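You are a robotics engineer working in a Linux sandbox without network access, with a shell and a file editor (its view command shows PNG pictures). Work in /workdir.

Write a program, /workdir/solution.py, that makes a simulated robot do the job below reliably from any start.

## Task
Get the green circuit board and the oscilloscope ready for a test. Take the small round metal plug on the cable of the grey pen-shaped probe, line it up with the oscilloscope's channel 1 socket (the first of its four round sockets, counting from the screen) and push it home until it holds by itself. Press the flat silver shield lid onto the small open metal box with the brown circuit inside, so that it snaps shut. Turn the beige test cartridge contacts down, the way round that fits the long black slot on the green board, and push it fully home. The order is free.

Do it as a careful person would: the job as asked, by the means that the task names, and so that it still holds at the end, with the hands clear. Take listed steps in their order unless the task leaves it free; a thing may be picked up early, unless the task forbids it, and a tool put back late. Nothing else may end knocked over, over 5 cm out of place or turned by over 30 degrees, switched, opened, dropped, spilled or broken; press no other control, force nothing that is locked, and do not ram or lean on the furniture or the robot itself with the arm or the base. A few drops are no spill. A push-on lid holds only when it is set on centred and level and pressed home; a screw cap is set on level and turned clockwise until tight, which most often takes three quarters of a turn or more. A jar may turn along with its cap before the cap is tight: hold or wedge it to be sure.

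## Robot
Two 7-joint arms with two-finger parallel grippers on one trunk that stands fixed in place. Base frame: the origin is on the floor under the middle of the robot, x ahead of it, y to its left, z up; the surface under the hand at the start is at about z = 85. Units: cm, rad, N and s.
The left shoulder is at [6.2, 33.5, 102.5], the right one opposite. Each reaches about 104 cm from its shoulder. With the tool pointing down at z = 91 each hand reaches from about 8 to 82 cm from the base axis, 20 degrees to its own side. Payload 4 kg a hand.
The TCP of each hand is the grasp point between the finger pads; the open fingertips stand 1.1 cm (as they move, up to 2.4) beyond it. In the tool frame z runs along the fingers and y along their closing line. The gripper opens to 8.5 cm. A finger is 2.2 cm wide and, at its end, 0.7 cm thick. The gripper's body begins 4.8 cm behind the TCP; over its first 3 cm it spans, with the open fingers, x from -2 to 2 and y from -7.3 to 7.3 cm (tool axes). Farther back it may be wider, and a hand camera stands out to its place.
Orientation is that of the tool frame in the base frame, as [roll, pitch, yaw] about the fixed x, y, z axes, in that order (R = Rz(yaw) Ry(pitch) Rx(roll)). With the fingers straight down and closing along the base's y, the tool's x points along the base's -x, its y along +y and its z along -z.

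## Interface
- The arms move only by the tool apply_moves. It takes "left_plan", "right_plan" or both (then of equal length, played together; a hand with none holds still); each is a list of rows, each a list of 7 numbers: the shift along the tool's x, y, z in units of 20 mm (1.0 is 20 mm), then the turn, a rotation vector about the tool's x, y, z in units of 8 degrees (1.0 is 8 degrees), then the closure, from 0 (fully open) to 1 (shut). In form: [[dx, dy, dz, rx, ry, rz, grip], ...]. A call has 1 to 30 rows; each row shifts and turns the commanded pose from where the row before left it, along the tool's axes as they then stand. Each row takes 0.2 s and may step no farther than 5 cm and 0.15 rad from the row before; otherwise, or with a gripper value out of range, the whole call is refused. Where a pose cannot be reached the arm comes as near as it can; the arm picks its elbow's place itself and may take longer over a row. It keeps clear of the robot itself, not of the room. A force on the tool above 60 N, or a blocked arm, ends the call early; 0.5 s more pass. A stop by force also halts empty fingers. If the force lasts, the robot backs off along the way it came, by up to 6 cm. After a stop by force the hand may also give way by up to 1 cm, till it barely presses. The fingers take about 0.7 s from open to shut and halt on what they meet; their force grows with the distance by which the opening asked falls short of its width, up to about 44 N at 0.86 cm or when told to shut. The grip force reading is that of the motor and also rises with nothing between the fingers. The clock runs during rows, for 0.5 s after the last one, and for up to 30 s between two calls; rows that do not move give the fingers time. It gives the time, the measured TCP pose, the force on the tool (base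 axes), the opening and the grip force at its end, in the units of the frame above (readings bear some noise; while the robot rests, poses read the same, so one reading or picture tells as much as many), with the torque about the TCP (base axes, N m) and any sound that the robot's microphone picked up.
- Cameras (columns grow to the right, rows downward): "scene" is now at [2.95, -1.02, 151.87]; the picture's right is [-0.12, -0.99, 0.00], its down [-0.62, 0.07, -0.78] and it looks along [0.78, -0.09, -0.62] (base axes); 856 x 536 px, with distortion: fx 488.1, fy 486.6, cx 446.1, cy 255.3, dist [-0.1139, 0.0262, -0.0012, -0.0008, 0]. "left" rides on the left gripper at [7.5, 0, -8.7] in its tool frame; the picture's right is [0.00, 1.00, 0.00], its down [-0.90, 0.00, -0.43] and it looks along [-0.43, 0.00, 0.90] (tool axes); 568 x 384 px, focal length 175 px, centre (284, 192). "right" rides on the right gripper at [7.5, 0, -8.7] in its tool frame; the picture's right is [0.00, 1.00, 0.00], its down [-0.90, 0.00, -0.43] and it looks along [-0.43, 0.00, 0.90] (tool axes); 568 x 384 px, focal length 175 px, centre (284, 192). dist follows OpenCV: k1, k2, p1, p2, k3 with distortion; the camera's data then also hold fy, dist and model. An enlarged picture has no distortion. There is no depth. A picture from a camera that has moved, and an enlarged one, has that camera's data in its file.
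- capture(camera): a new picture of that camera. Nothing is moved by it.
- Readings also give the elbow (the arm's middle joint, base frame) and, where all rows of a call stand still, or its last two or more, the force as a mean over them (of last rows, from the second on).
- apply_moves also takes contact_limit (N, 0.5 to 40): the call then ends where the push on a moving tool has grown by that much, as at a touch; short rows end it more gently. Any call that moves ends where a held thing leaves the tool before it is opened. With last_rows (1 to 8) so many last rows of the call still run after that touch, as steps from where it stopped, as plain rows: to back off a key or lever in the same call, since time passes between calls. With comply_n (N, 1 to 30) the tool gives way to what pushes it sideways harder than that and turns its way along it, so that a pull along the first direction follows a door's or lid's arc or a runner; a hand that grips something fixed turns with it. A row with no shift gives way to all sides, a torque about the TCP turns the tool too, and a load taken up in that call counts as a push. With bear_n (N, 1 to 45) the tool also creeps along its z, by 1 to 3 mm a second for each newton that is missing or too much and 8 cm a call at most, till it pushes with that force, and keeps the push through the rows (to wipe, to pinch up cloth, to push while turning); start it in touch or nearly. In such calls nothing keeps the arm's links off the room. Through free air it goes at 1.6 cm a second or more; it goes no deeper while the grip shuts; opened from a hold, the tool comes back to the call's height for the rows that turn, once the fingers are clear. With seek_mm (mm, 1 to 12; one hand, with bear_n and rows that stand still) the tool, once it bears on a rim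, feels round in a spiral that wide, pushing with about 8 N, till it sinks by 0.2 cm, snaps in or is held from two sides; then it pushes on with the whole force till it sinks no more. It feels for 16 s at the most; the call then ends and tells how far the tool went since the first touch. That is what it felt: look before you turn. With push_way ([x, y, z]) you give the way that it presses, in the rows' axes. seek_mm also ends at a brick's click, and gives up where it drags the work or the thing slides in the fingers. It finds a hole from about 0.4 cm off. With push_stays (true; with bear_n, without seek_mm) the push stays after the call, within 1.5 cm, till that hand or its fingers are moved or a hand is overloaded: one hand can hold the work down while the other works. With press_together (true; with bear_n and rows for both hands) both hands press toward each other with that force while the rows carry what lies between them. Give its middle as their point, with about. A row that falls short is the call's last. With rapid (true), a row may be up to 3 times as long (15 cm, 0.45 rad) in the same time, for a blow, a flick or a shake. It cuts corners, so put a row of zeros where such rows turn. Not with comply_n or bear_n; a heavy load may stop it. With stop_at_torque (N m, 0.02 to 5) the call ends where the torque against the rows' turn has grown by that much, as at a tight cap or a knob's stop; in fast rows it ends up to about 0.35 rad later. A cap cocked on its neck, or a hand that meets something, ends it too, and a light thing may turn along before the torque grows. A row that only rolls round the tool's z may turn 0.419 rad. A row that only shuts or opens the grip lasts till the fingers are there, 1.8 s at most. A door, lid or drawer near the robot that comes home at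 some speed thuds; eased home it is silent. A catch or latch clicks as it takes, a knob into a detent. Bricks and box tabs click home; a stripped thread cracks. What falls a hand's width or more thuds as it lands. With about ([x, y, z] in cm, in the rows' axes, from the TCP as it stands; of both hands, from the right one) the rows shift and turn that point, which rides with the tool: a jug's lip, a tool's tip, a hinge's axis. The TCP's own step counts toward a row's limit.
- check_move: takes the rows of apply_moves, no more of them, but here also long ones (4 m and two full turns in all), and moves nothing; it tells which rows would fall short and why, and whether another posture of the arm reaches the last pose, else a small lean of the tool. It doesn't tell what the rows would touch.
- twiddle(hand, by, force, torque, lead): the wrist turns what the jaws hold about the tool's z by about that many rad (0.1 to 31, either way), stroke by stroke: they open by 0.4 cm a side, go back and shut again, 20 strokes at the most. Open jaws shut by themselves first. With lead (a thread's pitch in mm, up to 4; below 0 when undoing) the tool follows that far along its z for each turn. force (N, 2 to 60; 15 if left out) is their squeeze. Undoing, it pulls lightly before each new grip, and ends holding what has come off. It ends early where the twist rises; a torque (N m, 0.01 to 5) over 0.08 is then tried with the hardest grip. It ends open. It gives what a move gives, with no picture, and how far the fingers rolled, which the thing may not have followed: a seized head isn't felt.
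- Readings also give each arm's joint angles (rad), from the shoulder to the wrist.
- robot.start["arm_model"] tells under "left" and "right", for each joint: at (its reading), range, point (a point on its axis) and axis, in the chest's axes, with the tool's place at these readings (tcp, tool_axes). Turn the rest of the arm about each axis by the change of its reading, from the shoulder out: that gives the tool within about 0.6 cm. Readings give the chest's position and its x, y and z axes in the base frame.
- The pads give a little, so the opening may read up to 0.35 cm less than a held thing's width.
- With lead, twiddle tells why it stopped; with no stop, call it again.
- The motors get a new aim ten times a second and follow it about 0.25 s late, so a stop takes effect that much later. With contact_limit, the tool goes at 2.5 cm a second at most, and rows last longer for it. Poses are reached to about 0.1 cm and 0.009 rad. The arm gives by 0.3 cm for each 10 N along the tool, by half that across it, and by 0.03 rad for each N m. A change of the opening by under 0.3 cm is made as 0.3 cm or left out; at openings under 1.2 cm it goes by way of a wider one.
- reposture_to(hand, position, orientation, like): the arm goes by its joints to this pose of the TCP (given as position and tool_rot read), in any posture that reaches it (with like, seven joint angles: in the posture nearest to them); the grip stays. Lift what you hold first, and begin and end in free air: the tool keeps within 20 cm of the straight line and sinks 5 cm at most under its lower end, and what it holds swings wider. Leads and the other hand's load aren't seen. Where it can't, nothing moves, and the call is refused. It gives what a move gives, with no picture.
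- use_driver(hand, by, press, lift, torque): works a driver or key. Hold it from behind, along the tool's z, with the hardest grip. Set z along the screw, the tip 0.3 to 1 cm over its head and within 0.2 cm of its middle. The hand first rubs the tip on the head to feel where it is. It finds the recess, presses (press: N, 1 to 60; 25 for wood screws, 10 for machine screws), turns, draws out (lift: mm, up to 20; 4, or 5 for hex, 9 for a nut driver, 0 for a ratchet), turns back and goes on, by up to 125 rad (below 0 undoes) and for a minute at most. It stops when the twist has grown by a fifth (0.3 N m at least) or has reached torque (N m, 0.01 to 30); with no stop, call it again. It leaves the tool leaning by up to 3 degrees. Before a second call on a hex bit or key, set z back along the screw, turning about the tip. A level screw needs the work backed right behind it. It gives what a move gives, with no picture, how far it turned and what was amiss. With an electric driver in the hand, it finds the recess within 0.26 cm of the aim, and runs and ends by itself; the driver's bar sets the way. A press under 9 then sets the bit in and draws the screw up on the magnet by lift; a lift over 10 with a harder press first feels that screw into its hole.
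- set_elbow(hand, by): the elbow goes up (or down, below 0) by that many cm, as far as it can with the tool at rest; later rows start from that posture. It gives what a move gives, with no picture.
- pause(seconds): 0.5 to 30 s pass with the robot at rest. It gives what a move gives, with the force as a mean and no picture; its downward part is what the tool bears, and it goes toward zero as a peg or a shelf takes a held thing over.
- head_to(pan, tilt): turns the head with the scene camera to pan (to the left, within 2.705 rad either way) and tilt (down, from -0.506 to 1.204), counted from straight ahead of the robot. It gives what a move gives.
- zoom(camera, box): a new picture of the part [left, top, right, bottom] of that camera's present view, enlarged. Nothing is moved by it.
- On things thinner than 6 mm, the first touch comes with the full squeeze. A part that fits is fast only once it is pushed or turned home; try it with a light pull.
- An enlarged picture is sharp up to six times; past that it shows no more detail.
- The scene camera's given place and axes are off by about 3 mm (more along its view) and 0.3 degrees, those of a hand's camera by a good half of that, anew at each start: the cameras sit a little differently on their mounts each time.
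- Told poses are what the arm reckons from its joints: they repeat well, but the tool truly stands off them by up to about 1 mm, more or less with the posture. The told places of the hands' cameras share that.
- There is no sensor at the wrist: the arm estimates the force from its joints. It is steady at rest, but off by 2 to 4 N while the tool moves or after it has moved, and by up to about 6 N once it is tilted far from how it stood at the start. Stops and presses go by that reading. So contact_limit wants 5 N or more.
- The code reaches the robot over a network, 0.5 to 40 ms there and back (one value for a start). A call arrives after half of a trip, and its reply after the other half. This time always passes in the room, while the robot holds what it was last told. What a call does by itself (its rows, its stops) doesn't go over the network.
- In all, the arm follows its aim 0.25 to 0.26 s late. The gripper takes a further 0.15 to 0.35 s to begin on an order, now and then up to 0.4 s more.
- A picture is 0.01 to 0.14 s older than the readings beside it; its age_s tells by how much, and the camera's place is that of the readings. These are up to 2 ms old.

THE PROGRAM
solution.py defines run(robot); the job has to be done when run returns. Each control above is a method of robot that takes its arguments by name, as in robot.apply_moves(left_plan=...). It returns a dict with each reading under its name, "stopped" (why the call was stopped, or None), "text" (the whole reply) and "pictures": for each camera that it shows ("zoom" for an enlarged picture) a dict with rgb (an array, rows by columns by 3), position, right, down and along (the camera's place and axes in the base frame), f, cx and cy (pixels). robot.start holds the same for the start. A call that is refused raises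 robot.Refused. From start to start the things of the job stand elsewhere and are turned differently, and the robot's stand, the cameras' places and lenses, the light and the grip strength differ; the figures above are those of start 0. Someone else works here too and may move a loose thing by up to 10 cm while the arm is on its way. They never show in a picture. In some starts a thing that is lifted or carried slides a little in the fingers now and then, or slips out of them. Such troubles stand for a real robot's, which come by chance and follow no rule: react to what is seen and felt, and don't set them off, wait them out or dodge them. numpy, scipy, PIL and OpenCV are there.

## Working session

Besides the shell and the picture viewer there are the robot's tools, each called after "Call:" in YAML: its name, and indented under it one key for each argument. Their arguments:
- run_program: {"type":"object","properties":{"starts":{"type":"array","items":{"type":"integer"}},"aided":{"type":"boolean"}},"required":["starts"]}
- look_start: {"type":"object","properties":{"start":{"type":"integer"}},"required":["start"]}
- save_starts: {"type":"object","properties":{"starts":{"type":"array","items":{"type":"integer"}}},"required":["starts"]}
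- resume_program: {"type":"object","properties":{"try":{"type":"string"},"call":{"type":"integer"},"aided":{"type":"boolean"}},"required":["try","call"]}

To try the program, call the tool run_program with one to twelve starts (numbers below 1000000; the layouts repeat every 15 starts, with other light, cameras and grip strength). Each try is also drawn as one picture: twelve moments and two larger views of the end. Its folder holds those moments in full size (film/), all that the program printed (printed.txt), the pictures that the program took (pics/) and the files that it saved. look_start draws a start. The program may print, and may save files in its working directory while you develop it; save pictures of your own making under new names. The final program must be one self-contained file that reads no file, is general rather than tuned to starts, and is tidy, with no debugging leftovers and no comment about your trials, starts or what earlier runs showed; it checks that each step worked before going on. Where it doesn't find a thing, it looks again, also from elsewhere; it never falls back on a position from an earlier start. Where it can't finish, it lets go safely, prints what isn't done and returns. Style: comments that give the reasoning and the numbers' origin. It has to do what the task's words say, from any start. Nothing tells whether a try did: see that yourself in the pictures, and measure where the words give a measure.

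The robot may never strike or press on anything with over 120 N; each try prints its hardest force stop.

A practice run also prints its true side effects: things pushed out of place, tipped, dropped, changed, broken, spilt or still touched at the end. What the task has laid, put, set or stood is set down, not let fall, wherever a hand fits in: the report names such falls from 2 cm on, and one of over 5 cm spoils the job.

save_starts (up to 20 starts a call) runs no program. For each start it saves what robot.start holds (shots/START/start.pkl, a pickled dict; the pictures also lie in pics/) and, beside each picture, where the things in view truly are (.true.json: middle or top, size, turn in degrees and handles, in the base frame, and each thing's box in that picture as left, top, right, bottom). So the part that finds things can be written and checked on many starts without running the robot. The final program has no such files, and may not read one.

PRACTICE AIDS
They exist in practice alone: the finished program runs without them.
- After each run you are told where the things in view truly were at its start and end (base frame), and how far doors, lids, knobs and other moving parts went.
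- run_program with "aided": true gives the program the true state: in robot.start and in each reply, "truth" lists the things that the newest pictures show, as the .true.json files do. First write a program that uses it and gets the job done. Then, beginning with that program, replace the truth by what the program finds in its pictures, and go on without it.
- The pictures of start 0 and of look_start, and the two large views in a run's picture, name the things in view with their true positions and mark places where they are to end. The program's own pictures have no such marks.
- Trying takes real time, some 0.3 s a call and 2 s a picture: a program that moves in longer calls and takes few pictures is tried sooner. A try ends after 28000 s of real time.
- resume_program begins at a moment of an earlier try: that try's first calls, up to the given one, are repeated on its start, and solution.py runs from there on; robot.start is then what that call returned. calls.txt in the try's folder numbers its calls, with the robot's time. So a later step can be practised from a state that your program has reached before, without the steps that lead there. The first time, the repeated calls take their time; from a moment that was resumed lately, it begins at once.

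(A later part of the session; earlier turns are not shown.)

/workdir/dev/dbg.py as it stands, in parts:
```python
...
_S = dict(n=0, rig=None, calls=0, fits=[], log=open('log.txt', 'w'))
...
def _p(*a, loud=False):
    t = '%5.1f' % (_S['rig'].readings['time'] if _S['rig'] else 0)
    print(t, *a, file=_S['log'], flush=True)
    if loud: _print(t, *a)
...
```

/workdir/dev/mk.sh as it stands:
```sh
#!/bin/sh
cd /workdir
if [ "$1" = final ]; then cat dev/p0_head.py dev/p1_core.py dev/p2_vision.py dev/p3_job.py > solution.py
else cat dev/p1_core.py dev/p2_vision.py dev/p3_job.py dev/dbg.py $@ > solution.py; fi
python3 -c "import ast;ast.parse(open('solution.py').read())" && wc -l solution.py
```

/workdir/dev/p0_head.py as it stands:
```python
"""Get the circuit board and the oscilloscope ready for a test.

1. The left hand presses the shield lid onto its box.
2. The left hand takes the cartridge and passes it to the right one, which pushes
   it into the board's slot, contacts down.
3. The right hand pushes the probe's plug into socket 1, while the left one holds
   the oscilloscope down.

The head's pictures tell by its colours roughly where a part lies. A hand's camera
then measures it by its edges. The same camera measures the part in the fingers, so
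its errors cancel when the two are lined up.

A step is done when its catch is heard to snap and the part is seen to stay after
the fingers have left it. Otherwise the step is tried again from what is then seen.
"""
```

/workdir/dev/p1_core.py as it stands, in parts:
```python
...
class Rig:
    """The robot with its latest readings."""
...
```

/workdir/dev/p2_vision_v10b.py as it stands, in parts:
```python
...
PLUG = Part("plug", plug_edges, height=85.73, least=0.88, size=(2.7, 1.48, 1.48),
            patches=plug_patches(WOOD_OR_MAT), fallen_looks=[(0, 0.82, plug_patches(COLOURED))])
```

Call:
run_program:
  starts: [141,142,143,144,145,146,147,148,149,150,151,152]

```text
start 141: the program ran to its end; ended at 297 s after 198 calls; force stops 0; side effects: none; picture: runs/047_start141/film.png
truly, at the start (base frame, cm): probe plug middle [71.3, -54.0, 85.7], turned -90.0 degrees; oscilloscope middle [96.7, 7.8, 94.3], turned -90.0 degrees; modulator box middle [63.5, 26.3, 86.4], turned 177.0 degrees; circuit board middle [66.7, 5.6, 86.3], turned -90.0 degrees; scrap tin middle [48.5, -14.0, 87.0], turned -90.0 degrees
truly, at the end (base frame, cm): probe plug middle [88.7, 5.9, 88.3], turned -90.0 degrees; oscilloscope middle [96.8, 7.8, 94.3], turned -90.0 degrees; modulator box middle [63.5, 26.3, 86.4], turned 177.0 degrees; circuit board middle [66.7, 5.6, 86.3], turned -90.0 degrees; frequency button middle [91.1, 22.0, 98.4], slid to -0.0 (shut 0.0, open 0.2); peak volts button middle [91.1, 22.0, 96.4], slid to -0.0 (shut 0.0, open 0.2); trace up button middle [91.1, 22.0, 94.4], slid to -0.0 (shut 0.0, open 0.2); test cartridge middle [60.2, 4.8, 89.9], turned -91.0 degrees; auto button middle [91.3, -2.3, 99.2], slid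 to -0.0 (shut 0.0, open 0.2); volts knob middle [90.7, 1.1, 94.0], turned to 0.0 degrees (shut 0.0, open 270.0); trace down button middle [91.1, 22.0, 92.4], slid to -0.0 (shut 0.0, open 0.2); run stop button middle [91.3, -5.7, 99.2], slid to -0.0 (shut 0.0, open 0.2); timebase knob middle [90.7, -2.7, 94.0], turned to 0.0 degrees (shut 0.0, open 270.0); oscilloscope power button middle [91.2, 20.6, 88.0], slid to -0.0 (shut 0.0, open 0.2); wire middle [72.0, 19.5, 85.4]; wire middle [71.4, 19.7, 85.4]
truly, parts that move: reset button slides from 0 (shut) to 2 (open) mm: -0 at the start, -0 to -0 on the way, -0 at the end; board power switch slides from 0 (shut) to 5 (open) mm: 0 at the start, 0 to 0 on the way, 0 at the end; channel switch slides from 0 (shut) to 4 (open) mm: 0 at the start, 0 to 0 on the way, 0 at the end; output button slides from 0 (shut) to 2 (open) mm: -0 at the start, -0 to -0 on the way, -0 at the end; voltage dial turns from 0 (shut) to 270 (open) degrees: 0 at the start, 0 to 0 on the way, 0 at the end; extractor switch turns from 0 (shut) to 24 (open) degrees: -0 at the start, -0 to -0 on the way, -0 at the end; volts knob turns from 0 (shut) to 270 (open) degrees: 0 at the start, 0 to 0 on the way, 0 at the end; temperature dial turns from 0 (shut) to 270 (open) degrees: 0 at the start, 0 to 0 on the way, 0 at the end
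Trouble: stopped in row 9 (left hand): the held thing left the tool; the commanded pose is now the measured one.
Trouble: stopped in row 6 (left hand): the held thing left the tool; the commanded pose is now the measured one.
All three steps are done.

start 142: the program ran to its end; ended at 364 s after 231 calls; force stops 0; side effects: none; picture: runs/047_start142/film.png
truly, at the start (base frame, cm): probe plug middle [71.3, -54.0, 85.7], turned -90.0 degrees; oscilloscope middle [96.7, 7.8, 94.3], turned -90.0 degrees; modulator box middle [51.4, 37.1, 86.4], turned -51.0 degrees; circuit board middle [66.7, 5.6, 86.3], turned -90.0 degrees; scrap tin middle [48.5, -14.0, 87.0], turned -90.0 degrees
truly, at the end (base frame, cm): probe plug middle [88.7, 5.9, 88.3], turned -91.0 degrees; oscilloscope middle [96.7, 7.8, 94.3], turned -90.0 degrees; modulator box middle [51.4, 37.1, 86.4], turned -52.0 degrees; circuit board middle [66.8, 5.6, 86.3], turned -90.0 degrees; frequency button middle [91.1, 22.0, 98.4], slid to -0.0 (shut 0.0, open 0.2); peak volts button middle [91.1, 22.0, 96.4], slid to -0.0 (shut 0.0, open 0.2); trace up button middle [91.1, 22.0, 94.4], slid to -0.0 (shut 0.0, open 0.2); test cartridge middle [60.2, 4.8, 89.9], turned -90.0 degrees; auto button middle [91.2, -2.3, 99.2], slid to -0.0 (shut 0.0, open 0.2); volts knob middle [90.6, 1.1, 94.0], turned to 0.0 degrees (shut 0.0, open 270.0); trace down button middle [91.1, 22.0, 92.4], slid to -0.0 (shut 0.0, open 0.2); run stop button middle [91.2, -5.7, 99.2], slid to -0.0 (shut 0.0, open 0.2); timebase knob middle [90.6, -2.7, 94.0], turned to 0.0 degrees (shut 0.0, open 270.0); oscilloscope power button middle [91.1, 20.6, 88.0], slid to -0.0 (shut 0.0, open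 0.2); wire middle [72.0, 19.5, 85.4]; wire middle [71.4, 19.7, 85.4]
truly, parts that move: reset button slides from 0 (shut) to 2 (open) mm: -0 at the start, -0 to -0 on the way, -0 at the end; board power switch slides from 0 (shut) to 5 (open) mm: 0 at the start, 0 to 0 on the way, 0 at the end; channel switch slides from 0 (shut) to 4 (open) mm: 0 at the start, 0 to 0 on the way, 0 at the end; output button slides from 0 (shut) to 2 (open) mm: -0 at the start, -0 to -0 on the way, -0 at the end; voltage dial turns from 0 (shut) to 270 (open) degrees: 0 at the start, 0 to 0 on the way, 0 at the end; extractor switch turns from 0 (shut) to 24 (open) degrees: -0 at the start, -0 to -0 on the way, -0 at the end; power supply switch turns from 0 (shut) to 24 (open) degrees: -0 at the start, -0 to -0 on the way, -0 at the end; trigger level knob turns from 0 (shut) to 270 (open) degrees: 135 at the start, 135 to 135 on the way, 135 at the end
Trouble: stopped in row 11 (left hand): the held thing left the tool; the commanded pose is now the measured one.
Trouble: stopped in row 15 (left hand): the held thing left the tool; the commanded pose is now the measured one.
Trouble: the left hand missed the lid.
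All three steps are done.

start 143: the program ran to its end; ended at 247 s after 180 calls; force stops 0; side effects: none; picture: runs/047_start143/film.png
truly, at the start (base frame, cm): probe plug middle [71.3, -64.0, 85.7], turned -90.0 degrees; oscilloscope middle [96.6, -2.2, 94.3], turned -90.0 degrees; modulator box middle [47.7, 23.2, 86.4], turned 67.0 degrees; circuit board middle [66.7, -4.4, 86.3], turned -90.0 degrees; scrap tin middle [48.5, -24.0, 87.0], turned -90.0 degrees
truly, at the end (base frame, cm): probe plug middle [89.1, -4.2, 88.2], turned -90.0 degrees; oscilloscope middle [97.0, -2.1, 94.3], turned -88.0 degrees; modulator box middle [47.9, 23.1, 86.4], turned 67.0 degrees; circuit board middle [66.8, -4.4, 86.3], turned -90.0 degrees; frequency button middle [91.0, 12.0, 98.4], slid to -0.0 (shut 0.0, open 0.2); peak volts button middle [91.0, 12.0, 96.4], slid to -0.0 (shut 0.0, open 0.2); trace up button middle [91.0, 12.0, 94.4], slid to -0.0 (shut 0.0, open 0.2); auto button middle [91.8, -12.3, 99.2], slid to -0.0 (shut 0.0, open 0.2); test cartridge middle [60.2, -5.2, 89.9], turned -90.0 degrees; volts knob middle [91.1, -8.9, 94.0], turned to 0.0 degrees (shut 0.0, open 270.0); trace down button middle [91.0, 12.0, 92.4], slid to -0.0 (shut 0.0, open 0.2); run stop button middle [91.9, -15.7, 99.2], slid to -0.0 (shut 0.0, open 0.2); timebase knob middle [91.2, -12.7, 94.0], turned to 0.0 degrees (shut 0.0, open 270.0); oscilloscope power button middle [91.1, 10.6, 88.0], slid to -0.0 (shut 0.0, open 0.2); trigger level knob middle [91.3, -16.2, 94.0], turned to 135.0 degrees (shut 0.0, open 270.0); wire middle [72.0, 9.5, 85.4]
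truly, parts that move: channel switch slides from 0 (shut) to 4 (open) mm: 0 at the start, 0 to 0 on the way, 0 at the end; reset button slides from 0 (shut) to 2 (open) mm: -0 at the start, -0 to -0 on the way, -0 at the end; output button slides from 0 (shut) to 2 (open) mm: -0 at the start, -0 to -0 on the way, -0 at the end; voltage dial turns from 0 (shut) to 270 (open) degrees: 0 at the start, 0 to 0 on the way, 0 at the end; extractor switch turns from 0 (shut) to 24 (open) degrees: -0 at the start, -0 to -0 on the way, -0 at the end; power supply switch turns from 0 (shut) to 24 (open) degrees: -0 at the start, -0 to -0 on the way, -0 at the end; timebase knob turns from 0 (shut) to 270 (open) degrees: 0 at the start, 0 to 0 on the way, 0 at the end; volts knob turns from 0 (shut) to 270 (open) degrees: 0 at the start, 0 to 0 on the way, 0 at the end
Trouble: stopped in row 5 (left hand): the held thing left the tool; the commanded pose is now the measured one.
All three steps are done.

start 144: the program ran to its end; ended at 231 s after 159 calls; force stops 0; side effects: none; picture: runs/047_start144/film.png
truly, at the start (base frame, cm): probe plug middle [71.3, -54.0, 85.7], turned -90.0 degrees; oscilloscope middle [96.7, 7.8, 94.3], turned -90.0 degrees; modulator box middle [65.1, 37.3, 86.4], turned -142.0 degrees; circuit board middle [66.7, 5.6, 86.3], turned -90.0 degrees; scrap tin middle [48.5, -14.0, 87.0], turned -90.0 degrees
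truly, at the end (base frame, cm): probe plug middle [88.8, 5.8, 88.3], turned -90.0 degrees; oscilloscope middle [96.9, 7.9, 94.3], turned -89.0 degrees; modulator box middle [65.1, 37.3, 86.4], turned -142.0 degrees; circuit board middle [66.7, 5.6, 86.3], turned -90.0 degrees; frequency button middle [91.1, 22.0, 98.4], slid to -0.0 (shut 0.0, open 0.2); peak volts button middle [91.1, 22.0, 96.4], slid to -0.0 (shut 0.0, open 0.2); trace up button middle [91.1, 22.0, 94.4], slid to -0.0 (shut 0.0, open 0.2); test cartridge middle [60.2, 4.7, 89.9], turned -90.0 degrees; auto button middle [91.5, -2.3, 99.2], slid to -0.0 (shut 0.0, open 0.2); trace down button middle [91.1, 22.0, 92.4], slid to -0.0 (shut 0.0, open 0.2); volts knob middle [90.9, 1.1, 94.0], turned to 0.0 degrees (shut 0.0, open 270.0); run stop button middle [91.6, -5.7, 99.2], slid to -0.0 (shut 0.0, open 0.2); timebase knob middle [90.9, -2.7, 94.0], turned to 0.0 degrees (shut 0.0, open 270.0); oscilloscope power button middle [91.1, 20.6, 88.0], slid to -0.0 (shut 0.0, open 0.2); wire middle [72.0, 19.5, 85.4]; wire middle [71.4, 19.7, 85.4]
truly, parts that move: reset button slides from 0 (shut) to 2 (open) mm: -0 at the start, -0 to -0 on the way, -0 at the end; board power switch slides from 0 (shut) to 5 (open) mm: 0 at the start, 0 to 0 on the way, 0 at the end; channel switch slides from 0 (shut) to 4 (open) mm: 0 at the start, 0 to 0 on the way, 0 at the end; output button slides from 0 (shut) to 2 (open) mm: -0 at the start, -0 to -0 on the way, -0 at the end; oscilloscope power button slides from 0 (shut) to 2 (open) mm: -0 at the start, -0 to -0 on the way, -0 at the end; voltage dial turns from 0 (shut) to 270 (open) degrees: 0 at the start, 0 to 0 on the way, 0 at the end; extractor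 switch turns from 0 (shut) to 24 (open) degrees: -0 at the start, -0 to -0 on the way, -0 at the end; timebase knob turns from 0 (shut) to 270 (open) degrees: 0 at the start, 0 to 0 on the way, 0 at the end
All three steps are done.

start 145: the program ran to its end; ended at 222 s after 159 calls; force stops 0; side effects: none; picture: runs/047_start145/film.png
truly, at the start (base frame, cm): probe plug middle [71.3, -49.0, 85.7], turned -90.0 degrees; oscilloscope middle [96.7, 12.8, 94.3], turned -90.0 degrees; modulator box middle [63.7, 36.0, 86.4], turned 104.0 degrees; circuit board middle [66.7, 10.6, 86.3], turned -90.0 degrees; scrap tin middle [48.5, -9.0, 87.0], turned -90.0 degrees
truly, at the end (base frame, cm): probe plug middle [88.9, 10.9, 88.3], turned -90.0 degrees; oscilloscope middle [96.9, 12.9, 94.3], turned -89.0 degrees; modulator box middle [63.8, 36.0, 86.4], turned 104.0 degrees; circuit board middle [66.7, 10.6, 86.3], turned -90.0 degrees; frequency button middle [91.1, 27.0, 98.4], slid to -0.0 (shut 0.0, open 0.2); peak volts button middle [91.1, 27.0, 96.4], slid to -0.0 (shut 0.0, open 0.2); test cartridge middle [60.2, 9.9, 89.9], turned -90.0 degrees; trace up button middle [91.1, 27.0, 94.4], slid to -0.0 (shut 0.0, open 0.2); auto button middle [91.5, 2.7, 99.2], slid to -0.0 (shut 0.0, open 0.2); volts knob middle [90.9, 6.1, 94.0], turned to 0.0 degrees (shut 0.0, open 270.0); run stop button middle [91.6, -0.7, 99.2], slid to -0.0 (shut 0.0, open 0.2); timebase knob middle [91.0, 2.3, 94.0], turned to 0.0 degrees (shut 0.0, open 270.0); oscilloscope power button middle [91.2, 25.6, 88.0], slid to -0.0 (shut 0.0, open 0.2); board power switch middle [56.7, 18.4, 87.3], slid to 0.0 (shut 0.0, open 0.5); wire middle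 [72.0, 24.5, 85.4]; wire middle [71.4, 24.7, 85.4]
truly, parts that move: reset button slides from 0 (shut) to 2 (open) mm: -0 at the start, -0 to -0 on the way, -0 at the end; board power switch slides from 0 (shut) to 5 (open) mm: 0 at the start, 0 to 0 on the way, 0 at the end; channel switch slides from 0 (shut) to 4 (open) mm: 0 at the start, 0 to 0 on the way, 0 at the end; output button slides from 0 (shut) to 2 (open) mm: -0 at the start, -0 to -0 on the way, -0 at the end; voltage dial turns from 0 (shut) to 270 (open) degrees: 0 at the start, 0 to 0 on the way, 0 at the end; extractor switch turns from 0 (shut) to 24 (open) degrees: -0 at the start, -0 to -0 on the way, -0 at the end; timebase knob turns from 0 (shut) to 270 (open) degrees: 0 at the start, 0 to 0 on the way, 0 at the end; volts knob turns from 0 (shut) to 270 (open) degrees: 0 at the start, 0 to 0 on the way, 0 at the end
All three steps are done.

start 146: the program ran to its end; ended at 227 s after 160 calls; force stops 0; side effects: none; picture: runs/047_start146/film.png
truly, at the start (base frame, cm): probe plug middle [71.3, -49.0, 85.7], turned -90.0 degrees; oscilloscope middle [96.7, 12.8, 94.3], turned -90.0 degrees; modulator box middle [52.2, 29.8, 86.4], turned 14.0 degrees; circuit board middle [69.8, 8.7, 86.3], turned -89.0 degrees; scrap tin middle [48.5, -9.0, 87.0], turned -90.0 degrees
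truly, at the end (base frame, cm): probe plug middle [88.8, 10.8, 88.3], turned -90.0 degrees; oscilloscope middle [96.8, 12.8, 94.3], turned -89.0 degrees; modulator box middle [52.2, 29.8, 86.4], turned 14.0 degrees; circuit board middle [69.8, 8.6, 86.3], turned -89.0 degrees; frequency button middle [91.1, 27.0, 98.4], slid to -0.0 (shut 0.0, open 0.2); test cartridge middle [63.3, 7.8, 89.9], turned -89.0 degrees; peak volts button middle [91.1, 27.0, 96.4], slid to -0.0 (shut 0.0, open 0.2); auto button middle [91.4, 2.7, 99.2], slid to -0.0 (shut 0.0, open 0.2); volts knob middle [90.8, 6.1, 94.0], turned to 0.0 degrees (shut 0.0, open 270.0); board power switch middle [59.6, 16.2, 87.3], slid to 0.0 (shut 0.0, open 0.5); run stop button middle [91.4, -0.7, 99.2], slid to -0.0 (shut 0.0, open 0.2); timebase knob middle [90.8, 2.3, 94.0], turned to 0.0 degrees (shut 0.0, open 270.0); wire middle [74.3, 22.8, 85.4]; wire middle [74.9, 22.7, 85.4]; wire middle [74.5, 23.1, 85.4]; wire middle [74.2, 23.8, 85.4]
truly, parts that move: reset button slides from 0 (shut) to 2 (open) mm: -0 at the start, -0 to -0 on the way, -0 at the end; board power switch slides from 0 (shut) to 5 (open) mm: 0 at the start, 0 to 0 on the way, 0 at the end; channel switch slides from 0 (shut) to 4 (open) mm: 0 at the start, 0 to 0 on the way, 0 at the end; output button slides from 0 (shut) to 2 (open) mm: -0 at the start, -0 to -0 on the way, -0 at the end; voltage dial turns from 0 (shut) to 270 (open) degrees: 0 at the start, 0 to 0 on the way, 0 at the end; extractor switch turns from 0 (shut) to 24 (open) degrees: -0 at the start, -0 to -0 on the way, -0 at the end; trigger level knob turns from 0 (shut) to 270 (open) degrees: 135 at the start, 135 to 135 on the way, 135 at the end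; auto button slides from 0 (shut) to 2 (open) mm: -0 at the start, -0 to -0 on the way, -0 at the end
All three steps are done.

start 147: the program ran to its end; ended at 267 s after 180 calls; force stops 0; side effects: none; picture: runs/047_start147/film.png
truly, at the start (base frame, cm): probe plug middle [71.3, -54.0, 85.7], turned -90.0 degrees; oscilloscope middle [96.7, 7.8, 94.3], turned -90.0 degrees; modulator box middle [56.5, 33.9, 86.4], turned -31.0 degrees; circuit board middle [66.7, 5.6, 86.3], turned -90.0 degrees; scrap tin middle [48.5, -14.0, 87.0], turned -90.0 degrees; reset button middle [56.5, -1.7, 86.7], slid to -0.0 (shut 0.0, open 0.2); board power switch middle [56.6, 13.3, 87.3], slid to 0.0 (shut 0.0, open 0.5)
truly, at the end (base frame, cm): probe plug middle [88.7, 5.8, 88.3], turned -90.0 degrees; oscilloscope middle [96.7, 7.8, 94.3], turned -90.0 degrees; modulator box middle [56.6, 34.0, 86.4], turned -31.0 degrees; circuit board middle [66.7, 5.6, 86.3], turned -90.0 degrees; frequency button middle [91.1, 22.0, 98.4], slid to -0.0 (shut 0.0, open 0.2); peak volts button middle [91.1, 22.0, 96.4], slid to -0.0 (shut 0.0, open 0.2); test cartridge middle [60.2, 4.8, 89.9], turned -90.0 degrees; trace up button middle [91.1, 22.0, 94.4], slid to -0.0 (shut 0.0, open 0.2); auto button middle [91.2, -2.3, 99.2], slid to -0.0 (shut 0.0, open 0.2); volts knob middle [90.6, 1.1, 94.0], turned to 0.0 degrees (shut 0.0, open 270.0); trace down button middle [91.1, 22.0, 92.4], slid to -0.0 (shut 0.0, open 0.2); run stop button middle [91.2, -5.7, 99.2], slid to -0.0 (shut 0.0, open 0.2); timebase knob middle [90.6, -2.7, 94.0], turned to 0.0 degrees (shut 0.0, open 270.0); oscilloscope power button middle [91.1, 20.6, 88.0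], slid to -0.0 (shut 0.0, open 0.2); wire middle [72.0, 19.5, 85.4]; wire middle [71.4, 19.7, 85.4]
truly, parts that move: reset button slides from 0 (shut) to 2 (open) mm: -0 at the start, -0 to -0 on the way, -0 at the end; board power switch slides from 0 (shut) to 5 (open) mm: 0 at the start, 0 to 0 on the way, 0 at the end; channel switch slides from 0 (shut) to 4 (open) mm: 0 at the start, 0 to 0 on the way, 0 at the end; output button slides from 0 (shut) to 2 (open) mm: -0 at the start, -0 to -0 on the way, -0 at the end; oscilloscope power button slides from 0 (shut) to 2 (open) mm: -0 at the start, -0 to -0 on the way, -0 at the end; voltage dial turns from 0 (shut) to 270 (open) degrees: 0 at the start, 0 to 0 on the way, 0 at the end; extractor switch turns from 0 (shut) to 24 (open) degrees: -0 at the start, -0 to -0 on the way, -0 at the end; auto button slides from 0 (shut) to 2 (open) mm: -0 at the start, -0 to -0 on the way, -0 at the end
Trouble: stopped in row 9 (left hand): the held thing left the tool; the commanded pose is now the measured one.
All three steps are done.

start 148: the program ran to its end; ended at 237 s after 160 calls; force stops 0; side effects: none; picture: runs/047_start148/film.png
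truly, at the start (base frame, cm): probe plug middle [71.3, -54.0, 85.7], turned -90.0 degrees; oscilloscope middle [96.7, 7.8, 94.3], turned -90.0 degrees; modulator box middle [59.2, 32.5, 86.4], turned -175.0 degrees; circuit board middle [71.4, 6.0, 86.3], turned 2.0 degrees; scrap tin middle [48.5, -14.0, 87.0], turned -90.0 degrees; power connector middle [51.0, 14.4, 86.2], turned -166.0 degrees
truly, at the end (base frame, cm): probe plug middle [88.9, 5.9, 88.2], turned -90.0 degrees; oscilloscope middle [96.9, 7.9, 94.3], turned -89.0 degrees; modulator box middle [59.3, 32.5, 86.4], turned -175.0 degrees; circuit board middle [71.5, 6.0, 86.3], turned 2.0 degrees; frequency button middle [91.1, 22.0, 98.4], slid to -0.0 (shut 0.0, open 0.2); test cartridge middle [72.4, -0.5, 89.9], turned 2.0 degrees; peak volts button middle [91.1, 22.0, 96.4], slid to -0.0 (shut 0.0, open 0.2); trace up button middle [91.1, 22.0, 94.4], slid to -0.0 (shut 0.0, open 0.2); auto button middle [91.5, -2.3, 99.2], slid to -0.0 (shut 0.0, open 0.2); trace down button middle [91.1, 22.0, 92.4], slid to -0.0 (shut 0.0, open 0.2); volts knob middle [90.9, 1.1, 94.0], turned to 0.0 degrees (shut 0.0, open 270.0); run stop button middle [91.6, -5.7, 99.2], slid to -0.0 (shut 0.0, open 0.2); timebase knob middle [91.0, -2.7, 94.0], turned to 0.0 degrees (shut 0.0, open 270.0); oscilloscope power button middle [91.2, 20.6, 88.0], slid to -0.0 (shut 0.0, open 0.2); spent carbon filter middle [95.3, 34.2, 102.4], turned -90.0 degrees; wire middle [57.2, 10.3, 85.4]
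truly, parts that move: channel switch slides from 0 (shut) to 4 (open) mm: 0 at the start, 0 to 0 on the way, 0 at the end; output button slides from 0 (shut) to 2 (open) mm: -0 at the start, -0 to -0 on the way, -0 at the end; extractor switch turns from 0 (shut) to 24 (open) degrees: -0 at the start, -0 to -0 on the way, -0 at the end; voltage dial turns from 0 (shut) to 270 (open) degrees: 0 at the start, 0 to 0 on the way, 0 at the end; volts knob turns from 0 (shut) to 270 (open) degrees: 0 at the start, 0 to 0 on the way, 0 at the end; timebase knob turns from 0 (shut) to 270 (open) degrees: 0 at the start, 0 to 0 on the way, 0 at the end; auto button slides from 0 (shut) to 2 (open) mm: -0 at the start, -0 to -0 on the way, -0 at the end; trigger level knob turns from 0 (shut) to 270 (open) degrees: 135 at the start, 135 to 135 on the way, 135 at the end
All three steps are done.

start 149: the program ran to its end; ended at 221 s after 158 calls; force stops 0; side effects: none; picture: runs/047_start149/film.png
truly, at the start (base frame, cm): probe plug middle [71.3, -54.0, 85.7], turned -90.0 degrees; oscilloscope middle [96.7, 7.8, 94.3], turned -90.0 degrees; modulator box middle [60.0, 27.6, 86.4], turned -25.0 degrees; circuit board middle [69.1, 4.2, 86.3], turned -86.0 degrees; scrap tin middle [48.5, -14.0, 87.0], turned -90.0 degrees; reset button middle [59.4, -3.8, 86.7], slid to -0.0 (shut 0.0, open 0.2)
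truly, at the end (base frame, cm): probe plug middle [88.9, 5.9, 88.3], turned -90.0 degrees; oscilloscope middle [96.9, 7.9, 94.3], turned -89.0 degrees; modulator box middle [60.1, 27.6, 86.4], turned -25.0 degrees; circuit board middle [69.2, 4.2, 86.3], turned -86.0 degrees; frequency button middle [91.1, 22.0, 98.4], slid to -0.0 (shut 0.0, open 0.2); peak volts button middle [91.1, 22.0, 96.4], slid to -0.0 (shut 0.0, open 0.2); test cartridge middle [62.7, 3.0, 89.9], turned -87.0 degrees; trace up button middle [91.1, 22.0, 94.4], slid to -0.0 (shut 0.0, open 0.2); auto button middle [91.5, -2.3, 99.2], slid to -0.0 (shut 0.0, open 0.2); volts knob middle [90.9, 1.1, 94.0], turned to 0.0 degrees (shut 0.0, open 270.0); trace down button middle [91.1, 22.0, 92.4], slid to -0.0 (shut 0.0, open 0.2); run stop button middle [91.5, -5.7, 99.2], slid to -0.0 (shut 0.0, open 0.2); timebase knob middle [90.9, -2.7, 94.0], turned to 0.0 degrees (shut 0.0, open 270.0); board power switch middle [58.6, 11.2, 87.3], slid to 0.0 (shut 0.0, open 0.5); oscilloscope power button middle [91.2, 20.6, 88.0], slid to -0.0 (shut 0.0, open 0.2); wire middle [73.5, 18.4, 85.4]
truly, parts that move: reset button slides from 0 (shut) to 2 (open) mm: -0 at the start, -0 to -0 on the way, -0 at the end; channel switch slides from 0 (shut) to 4 (open) mm: 0 at the start, 0 to 0 on the way, 0 at the end; board power switch slides from 0 (shut) to 5 (open) mm: 0 at the start, 0 to 0 on the way, 0 at the end; output button slides from 0 (shut) to 2 (open) mm: -0 at the start, -0 to -0 on the way, -0 at the end; oscilloscope power button slides from 0 (shut) to 2 (open) mm: -0 at the start, -0 to -0 on the way, -0 at the end; voltage dial turns from 0 (shut) to 270 (open) degrees: 0 at the start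, 0 to 0 on the way, 0 at the end; extractor switch turns from 0 (shut) to 24 (open) degrees: -0 at the start, -0 to -0 on the way, -0 at the end; power supply switch turns from 0 (shut) to 24 (open) degrees: -0 at the start, -0 to -0 on the way, -0 at the end
All three steps are done.

start 150: the program ran to its end; ended at 224 s after 155 calls; force stops 0; side effects: none; picture: runs/047_start150/film.png
truly, at the start (base frame, cm): probe plug middle [71.3, -54.0, 85.7], turned -90.0 degrees; oscilloscope middle [96.7, 7.8, 94.3], turned -90.0 degrees; modulator box middle [64.5, 37.0, 86.4], turned -173.0 degrees; circuit board middle [57.8, 4.2, 86.3], turned -84.0 degrees; scrap tin middle [48.5, -14.0, 87.0], turned -90.0 degrees; reset button middle [48.4, -4.1, 86.7], slid to -0.0 (shut 0.0, open 0.2); board power switch middle [47.0, 10.9, 87.3], slid to 0.0 (shut 0.0, open 0.5)
truly, at the end (base frame, cm): probe plug middle [89.0, 5.8, 88.3], turned -90.0 degrees; oscilloscope middle [97.0, 7.9, 94.3], turned -89.0 degrees; modulator box middle [64.5, 37.0, 86.4], turned -173.0 degrees; circuit board middle [57.8, 4.2, 86.3], turned -84.0 degrees; frequency button middle [91.1, 22.0, 98.4], slid to -0.0 (shut 0.0, open 0.2); peak volts button middle [91.1, 22.0, 96.4], slid to -0.0 (shut 0.0, open 0.2); trace up button middle [91.1, 22.0, 94.4], slid to -0.0 (shut 0.0, open 0.2); auto button middle [91.6, -2.3, 99.2], slid to -0.0 (shut 0.0, open 0.2); trace down button middle [91.1, 22.0, 92.4], slid to -0.0 (shut 0.0, open 0.2); volts knob middle [91.0, 1.0, 94.0], turned to 0.0 degrees (shut 0.0, open 270.0); run stop button middle [91.7, -5.7, 99.2], slid to -0.0 (shut 0.0, open 0.2); timebase knob middle [91.1, -2.8, 94.0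], turned to 0.0 degrees (shut 0.0, open 270.0); oscilloscope power button middle [91.1, 20.6, 88.0], slid to -0.0 (shut 0.0, open 0.2); trigger level knob middle [91.2, -6.3, 94.0], turned to 135.0 degrees (shut 0.0, open 270.0); spent carbon filter middle [95.3, 34.2, 102.4], turned -90.0 degrees; test cartridge middle [51.4, 2.8, 89.9], turned -85.0 degrees
truly, parts that move: reset button slides from 0 (shut) to 2 (open) mm: -0 at the start, -0 to -0 on the way, -0 at the end; board power switch slides from 0 (shut) to 5 (open) mm: 0 at the start, 0 to 0 on the way, 0 at the end; channel switch slides from 0 (shut) to 4 (open) mm: -0 at the start, -0 to -0 on the way, 0 at the end; output button slides from 0 (shut) to 2 (open) mm: -0 at the start, -0 to -0 on the way, -0 at the end; oscilloscope power button slides from 0 (shut) to 2 (open) mm: -0 at the start, -0 to -0 on the way, -0 at the end; voltage dial turns from 0 (shut) to 270 (open) degrees: 0 at the start, 0 to 0 on the way, 0 at the end; extractor switch turns from 0 (shut) to 24 (open) degrees: -0 at the start, -0 to -0 on the way, -0 at the end; volts knob turns from 0 (shut) to 270 (open) degrees: 0 at the start, 0 to 0 on the way, 0 at the end
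All three steps are done.

start 151: the program ran to its end; ended at 230 s after 158 calls; force stops 0; side effects: none; picture: runs/047_start151/film.png
truly, at the start (base frame, cm): probe plug middle [71.3, -54.0, 85.7], turned -90.0 degrees; oscilloscope middle [96.7, 7.8, 94.3], turned -90.0 degrees; modulator box middle [52.3, 31.7, 86.4], turned 60.0 degrees; circuit board middle [66.7, 5.6, 86.3], turned -90.0 degrees; scrap tin middle [48.5, -14.0, 87.0], turned -90.0 degrees; board power switch middle [56.6, 13.3, 87.3], slid to 0.0 (shut 0.0, open 0.5); reset button middle [56.5, -1.7, 86.7], slid to -0.0 (shut 0.0, open 0.2)
truly, at the end (base frame, cm): probe plug middle [88.8, 5.9, 88.3], turned -90.0 degrees; oscilloscope middle [96.9, 7.8, 94.3], turned -89.0 degrees; modulator box middle [52.3, 31.7, 86.4], turned 60.0 degrees; circuit board middle [66.7, 5.6, 86.3], turned -90.0 degrees; frequency button middle [91.1, 22.0, 98.4], slid to -0.0 (shut 0.0, open 0.2); peak volts button middle [91.1, 22.0, 96.4], slid to -0.0 (shut 0.0, open 0.2); test cartridge middle [60.2, 4.8, 89.9], turned -90.0 degrees; trace up button middle [91.1, 22.0, 94.4], slid to -0.0 (shut 0.0, open 0.2); auto button middle [91.4, -2.3, 99.2], slid to -0.0 (shut 0.0, open 0.2); volts knob middle [90.8, 1.1, 94.0], turned to 0.0 degrees (shut 0.0, open 270.0); trace down button middle [91.1, 22.0, 92.4], slid to -0.0 (shut 0.0, open 0.2); run stop button middle [91.4, -5.7, 99.2], slid to -0.0 (shut 0.0, open 0.2); timebase knob middle [90.8, -2.7, 94.0], turned to 0.0 degrees (shut 0.0, open 270.0); oscilloscope power button middle [91.2, 20.6, 88.0], slid to -0.0 (shut 0.0, open 0.2); wire middle [72.0, 19.5, 85.4]; wire middle [71.4, 19.7, 85.4]
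truly, parts that move: board power switch slides from 0 (shut) to 5 (open) mm: 0 at the start, 0 to 0 on the way, 0 at the end; reset button slides from 0 (shut) to 2 (open) mm: -0 at the start, -0 to -0 on the way, -0 at the end; channel switch slides from 0 (shut) to 4 (open) mm: 0 at the start, 0 to 0 on the way, 0 at the end; output button slides from 0 (shut) to 2 (open) mm: -0 at the start, -0 to -0 on the way, -0 at the end; voltage dial turns from 0 (shut) to 270 (open) degrees: 0 at the start, 0 to 0 on the way, 0 at the end; extractor switch turns from 0 (shut) to 24 (open) degrees: -0 at the start, -0 to -0 on the way, -0 at the end; power supply switch turns from 0 (shut) to 24 (open) degrees: -0 at the start, -0 to -0 on the way, -0 at the end; auto button slides from 0 (shut) to 2 (open) mm: -0 at the start, -0 to -0 on the way, -0 at the end
All three steps are done.

start 152: the program ran to its end; ended at 458 s after 304 calls; force stops 0; side effects: none; picture: runs/047_start152/film.png
truly, at the start (base frame, cm): probe plug middle [71.3, -59.0, 85.7], turned -90.0 degrees; oscilloscope middle [96.7, 2.8, 94.3], turned -90.0 degrees; modulator box middle [63.5, 29.4, 86.4], turned -178.0 degrees; circuit board middle [66.7, 0.6, 86.3], turned -90.0 degrees; scrap tin middle [48.5, -19.0, 87.0], turned -90.0 degrees; reset button middle [56.5, -6.7, 86.7], slid to -0.0 (shut 0.0, open 0.2); board power switch middle [56.6, 8.3, 87.3], slid to 0.0 (shut 0.0, open 0.5); pulled capacitor middle [56.0, 14.9, 85.5], turned -56.0 degrees
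truly, at the end (base frame, cm): probe plug middle [89.7, 0.6, 88.3], turned -87.0 degrees; oscilloscope middle [97.6, 3.1, 94.3], turned -86.0 degrees; modulator box middle [63.5, 29.4, 86.4], turned -178.0 degrees; circuit board middle [66.4, 0.4, 86.3], turned -91.0 degrees; frequency button middle [91.0, 16.9, 98.4], slid to -0.0 (shut 0.0, open 0.2); peak volts button middle [91.0, 16.9, 96.4], slid to -0.0 (shut 0.0, open 0.2); trace up button middle [91.0, 16.9, 94.4], slid to -0.0 (shut 0.0, open 0.2); auto button middle [92.7, -7.4, 99.2], slid to -0.0 (shut 0.0, open 0.2); trace down button middle [91.0, 16.9, 92.4], slid to -0.0 (shut 0.0, open 0.2); volts knob middle [91.9, -4.0, 94.0], turned to -0.0 degrees (shut 0.0, open 270.0); test cartridge middle [59.6, -0.3, 89.9], turned -91.0 degrees; run stop button middle [93.0, -10.8, 99.2], slid to -0.0 (shut 0.0, open 0.2); timebase knob middle [92.2, -7.8, 94.0], turned to -0.0 degrees (shut 0.0, open 270.0); oscilloscope power button middle [91.1, 15.5, 88.0], slid to -0.0 (shut 0.0, open 0.2); wire middle [72.1, 14.2, 85.4]; trigger level knob middle [92.4, -11.3, 94.0], turned to 135.0 degrees (shut 0.0, open 270.0)
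truly, parts that move: reset button slides from 0 (shut) to 2 (open) mm: -0 at the start, -0 to -0 on the way, -0 at the end; board power switch slides from 0 (shut) to 5 (open) mm: 0 at the start, 0 to 0 on the way, 0 at the end; channel switch slides from 0 (shut) to 4 (open) mm: 0 at the start, 0 to 0 on the way, 0 at the end; output button slides from 0 (shut) to 2 (open) mm: -0 at the start, -0 to -0 on the way, -0 at the end; oscilloscope power button slides from 0 (shut) to 2 (open) mm: -0 at the start, -0 to -0 on the way, -0 at the end; voltage dial turns from 0 (shut) to 270 (open) degrees: 0 at the start, 0 to 0 on the way, 0 at the end; extractor switch turns from 0 (shut) to 24 (open) degrees: -0 at the start, -0 to -0 on the way, -0 at the end; volts knob turns from 0 (shut) to 270 (open) degrees: 0 at the start, 0 to 0 on the way, -0 at the end
Trouble: the plug did not snap home.
Trouble: the right hand cannot reach [87.  0. 91.].
Trouble: the right hand cannot reach [86.  0. 91.].
Trouble: the right hand cannot reach [86.  0. 91.].
All three steps are done.
```

```bash
cd /workdir; python3 dev/ends.py 047; sed -n 120,310p runs/047_start152/calls.txt | cut -c1-150 | head -60
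```

```text
120 167.3 s apply_moves
121 168.4 s apply_moves
122 169.6 s apply_moves
123 169.6 s zoom
124 171.5 s apply_moves
125 174.4 s apply_moves
126 176.5 s apply_moves
127 178.0 s apply_moves
128 179.2 s apply_moves
129 179.2 s zoom
130 179.7 s zoom
131 181.3 s apply_moves
132 188.6 s reposture_to
133 192.1 s apply_moves
134 194.0 s apply_moves
135 196.5 s apply_moves
136 197.8 s apply_moves
137 199.3 s apply_moves
138 199.3 s zoom
139 201.3 s apply_moves
140 201.4 s zoom
141 206.9 s apply_moves
142 208.0 s apply_moves
143 209.4 s apply_moves
144 210.1 s apply_moves
145 211.5 s apply_moves
146 212.2 s apply_moves
147 213.4 s apply_moves
148 214.1 s apply_moves
149 215.3 s apply_moves
150 216.4 s apply_moves
151 217.2 s apply_moves
152 218.1 s apply_moves
153 218.1 s zoom
154 219.4 s apply_moves
155 232.3 s apply_moves
156 233.3 s apply_moves
157 234.4 s apply_moves
158 235.5 s apply_moves
159 236.7 s apply_moves
160 237.8 s apply_moves
161 238.9 s apply_moves
162 239.9 s apply_moves
163 241.2 s apply_moves
164 242.6 s apply_moves
165 244.0 s apply_moves
166 245.1 s apply_moves
167 246.4 s apply_moves
168 247.5 s apply_moves
169 248.7 s apply_moves
170 249.8 s apply_moves
171 250.9 s apply_moves
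172 252.0 s apply_moves
173 253.2 s apply_moves
174 254.7 s apply_moves
175 256.2 s apply_moves
176 257.8 s apply_moves
177 259.7 s apply_moves
178 260.8 s apply_moves
179 260.8 s zoom
```

View /workdir/view/m.png

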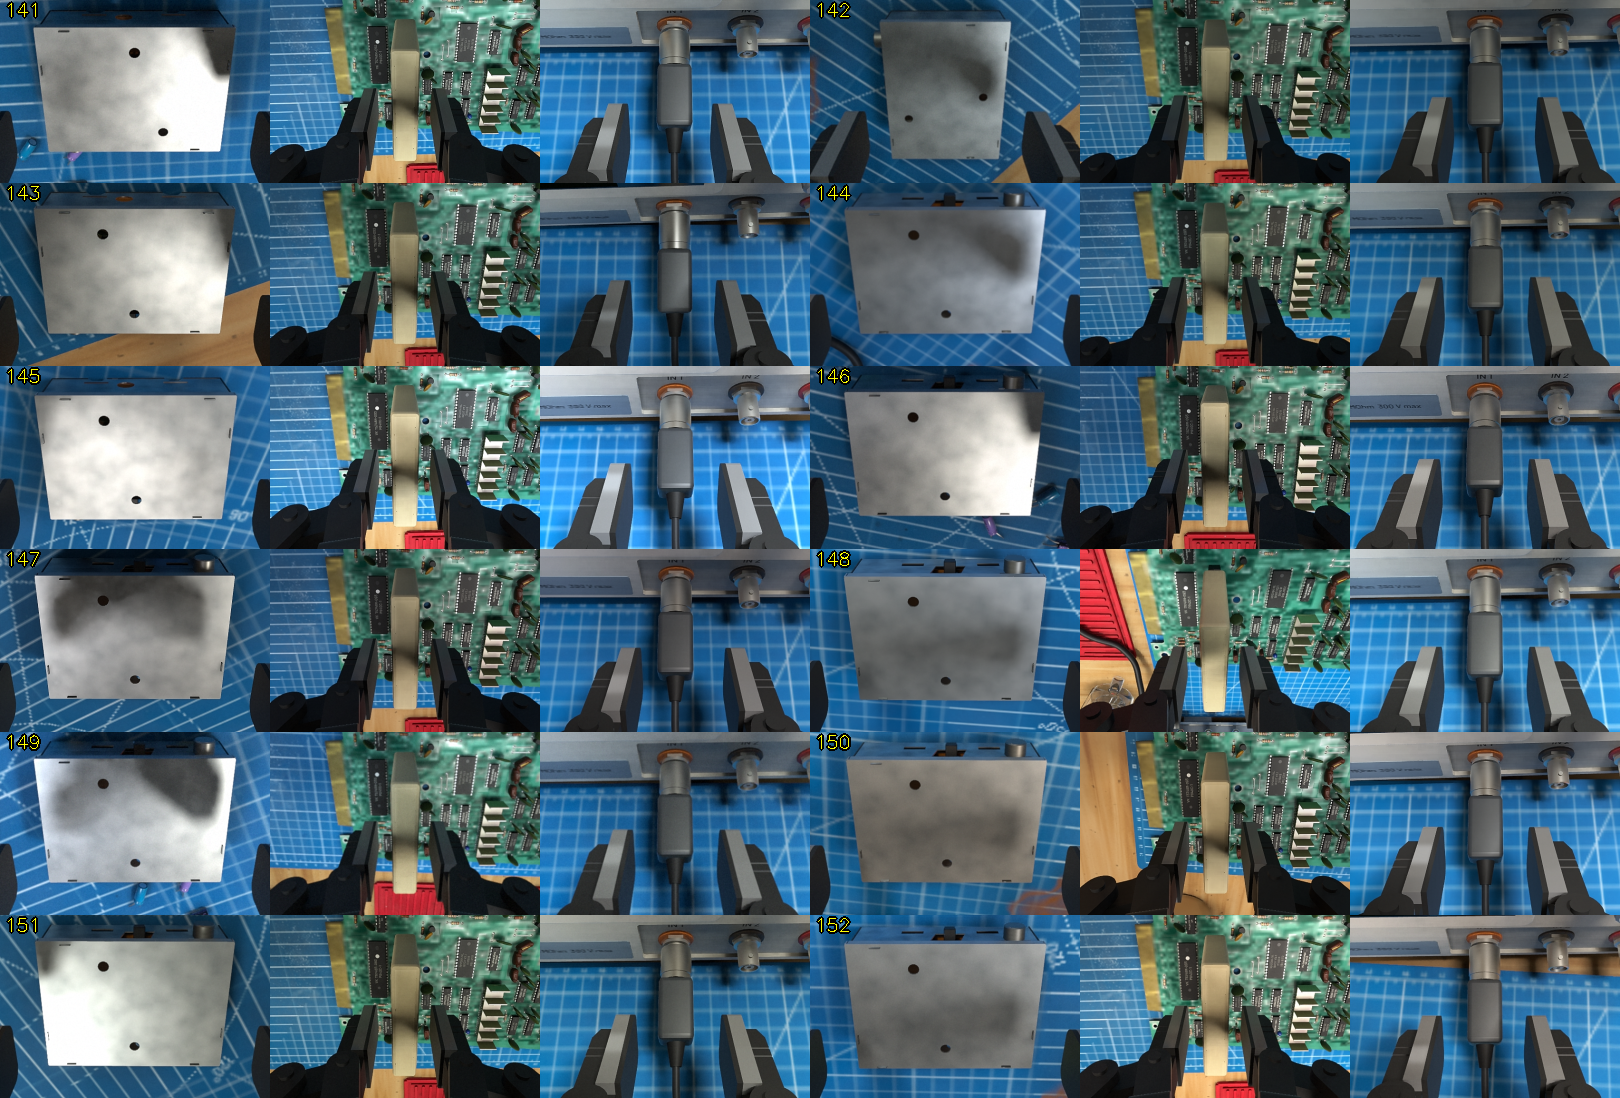

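View /workdir/runs/047_start152/film.png

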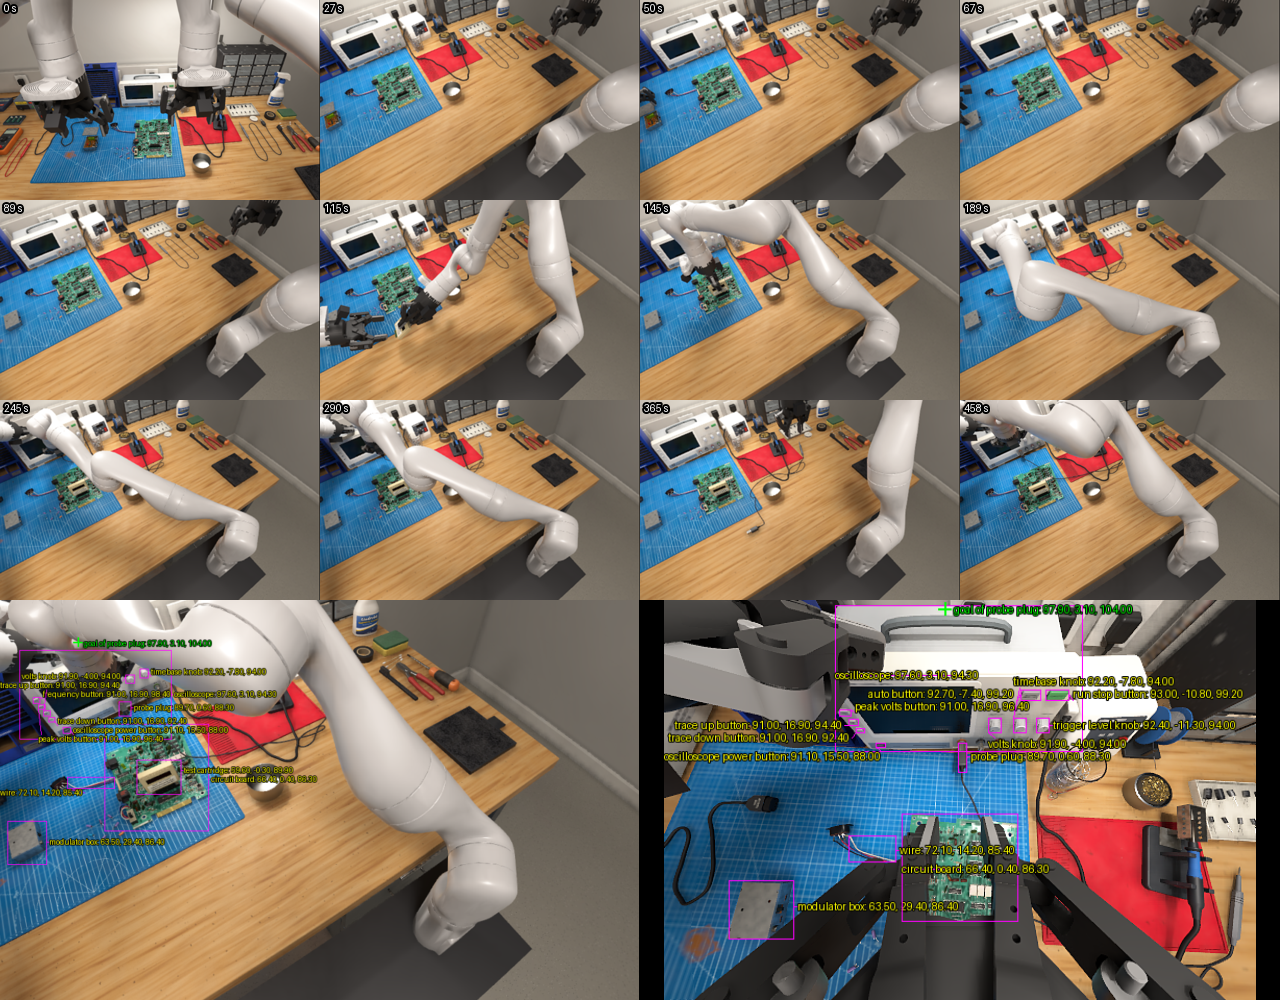

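```bash
cd /workdir; cat > dev/inj9.py <<'E'

# ---- dev: log the right arm's joints in the plug step
_c9 = Rig.call
def call9(self, control, **a):
    r = _c9(self, control, **a)
    if self.right.load is PLUG or control == 'reposture_to':
        _p('  J', _S['calls'], control, np.degrees(r['right_joint angles']).round(), 'elbow', np.round(r['right_elbow']), 'tcp', np.round(r['right_position'], 1), 'F', self.right.force)
    return r
Rig.call = call9
E
sh dev/mk.sh dev/inj9.py
```

```text
1563 solution.py
```

Call:
run_program:
  starts: [152]

```text
start 152: the program ran to its end; ended at 367 s after 258 calls; force stops 0; side effects: none; picture: runs/048_start152/film.png
truly, at the start (base frame, cm): probe plug middle [71.3, -59.0, 85.7], turned -90.0 degrees; oscilloscope middle [96.7, 2.8, 94.3], turned -90.0 degrees; modulator box middle [63.5, 29.4, 86.4], turned -178.0 degrees; circuit board middle [66.7, 0.6, 86.3], turned -90.0 degrees; scrap tin middle [48.5, -19.0, 87.0], turned -90.0 degrees; reset button middle [56.5, -6.7, 86.7], slid to -0.0 (shut 0.0, open 0.2); board power switch middle [56.6, 8.3, 87.3], slid to 0.0 (shut 0.0, open 0.5); pulled capacitor middle [56.0, 14.9, 85.5], turned -56.0 degrees
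truly, at the end (base frame, cm): probe plug middle [88.9, 0.8, 88.3], turned -90.0 degrees; oscilloscope middle [96.9, 2.9, 94.3], turned -89.0 degrees; modulator box middle [63.6, 29.3, 86.4], turned -178.0 degrees; circuit board middle [66.7, 0.6, 86.3], turned -90.0 degrees; frequency button middle [91.0, 17.0, 98.4], slid to -0.0 (shut 0.0, open 0.2); peak volts button middle [91.0, 17.0, 96.4], slid to -0.0 (shut 0.0, open 0.2); trace up button middle [91.0, 17.0, 94.4], slid to -0.0 (shut 0.0, open 0.2); auto button middle [91.5, -7.3, 99.2], slid to -0.0 (shut 0.0, open 0.2); test cartridge middle [60.2, -0.2, 89.9], turned -90.0 degrees; volts knob middle [90.9, -3.9, 94.0], turned to 0.0 degrees (shut 0.0, open 270.0); trace down button middle [91.0, 17.0, 92.4], slid to -0.0 (shut 0.0, open 0.2); run stop button middle [91.6, -10.7, 99.2], slid to -0.0 (shut 0.0, open 0.2); timebase knob middle [90.9, -7.7, 94.0], turned to 0.0 degrees (shut 0.0, open 270.0); oscilloscope power button middle [91.1, 15.6, 88.0], slid to -0.0 (shut 0.0, open 0.2); trigger level knob middle [91.0, -11.2, 94.0], turned to 135.0 degrees (shut 0.0, open 270.0); wire middle [72.0, 14.5, 85.4]
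truly, parts that move: reset button slides from 0 (shut) to 2 (open) mm: -0 at the start, -0 to -0 on the way, -0 at the end; board power switch slides from 0 (shut) to 5 (open) mm: 0 at the start, 0 to 0 on the way, 0 at the end; channel switch slides from 0 (shut) to 4 (open) mm: 0 at the start, 0 to 0 on the way, 0 at the end; output button slides from 0 (shut) to 2 (open) mm: -0 at the start, -0 to -0 on the way, -0 at the end; oscilloscope power button slides from 0 (shut) to 2 (open) mm: -0 at the start, -0 to -0 on the way, -0 at the end; voltage dial turns from 0 (shut) to 270 (open) degrees: 0 at the start, 0 to 0 on the way, 0 at the end; extractor switch turns from 0 (shut) to 24 (open) degrees: -0 at the start, -0 to -0 on the way, -0 at the end; volts knob turns from 0 (shut) to 270 (open) degrees: 0 at the start, 0 to 0 on the way, 0 at the end
 52.8 #39 Trouble: stopped in row 10 (left hand): the held thing left the tool; the commanded pose is now the measured one.
 81.6 #59 Trouble: the left hand missed the lid.
105.3 #76 Trouble: the left hand missed the lid.
133.7 #94 Trouble: stopped in row 5 (left hand): the held thing left the tool; the commanded pose is now the measured one.
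367.2 #258 All three steps are done.
```

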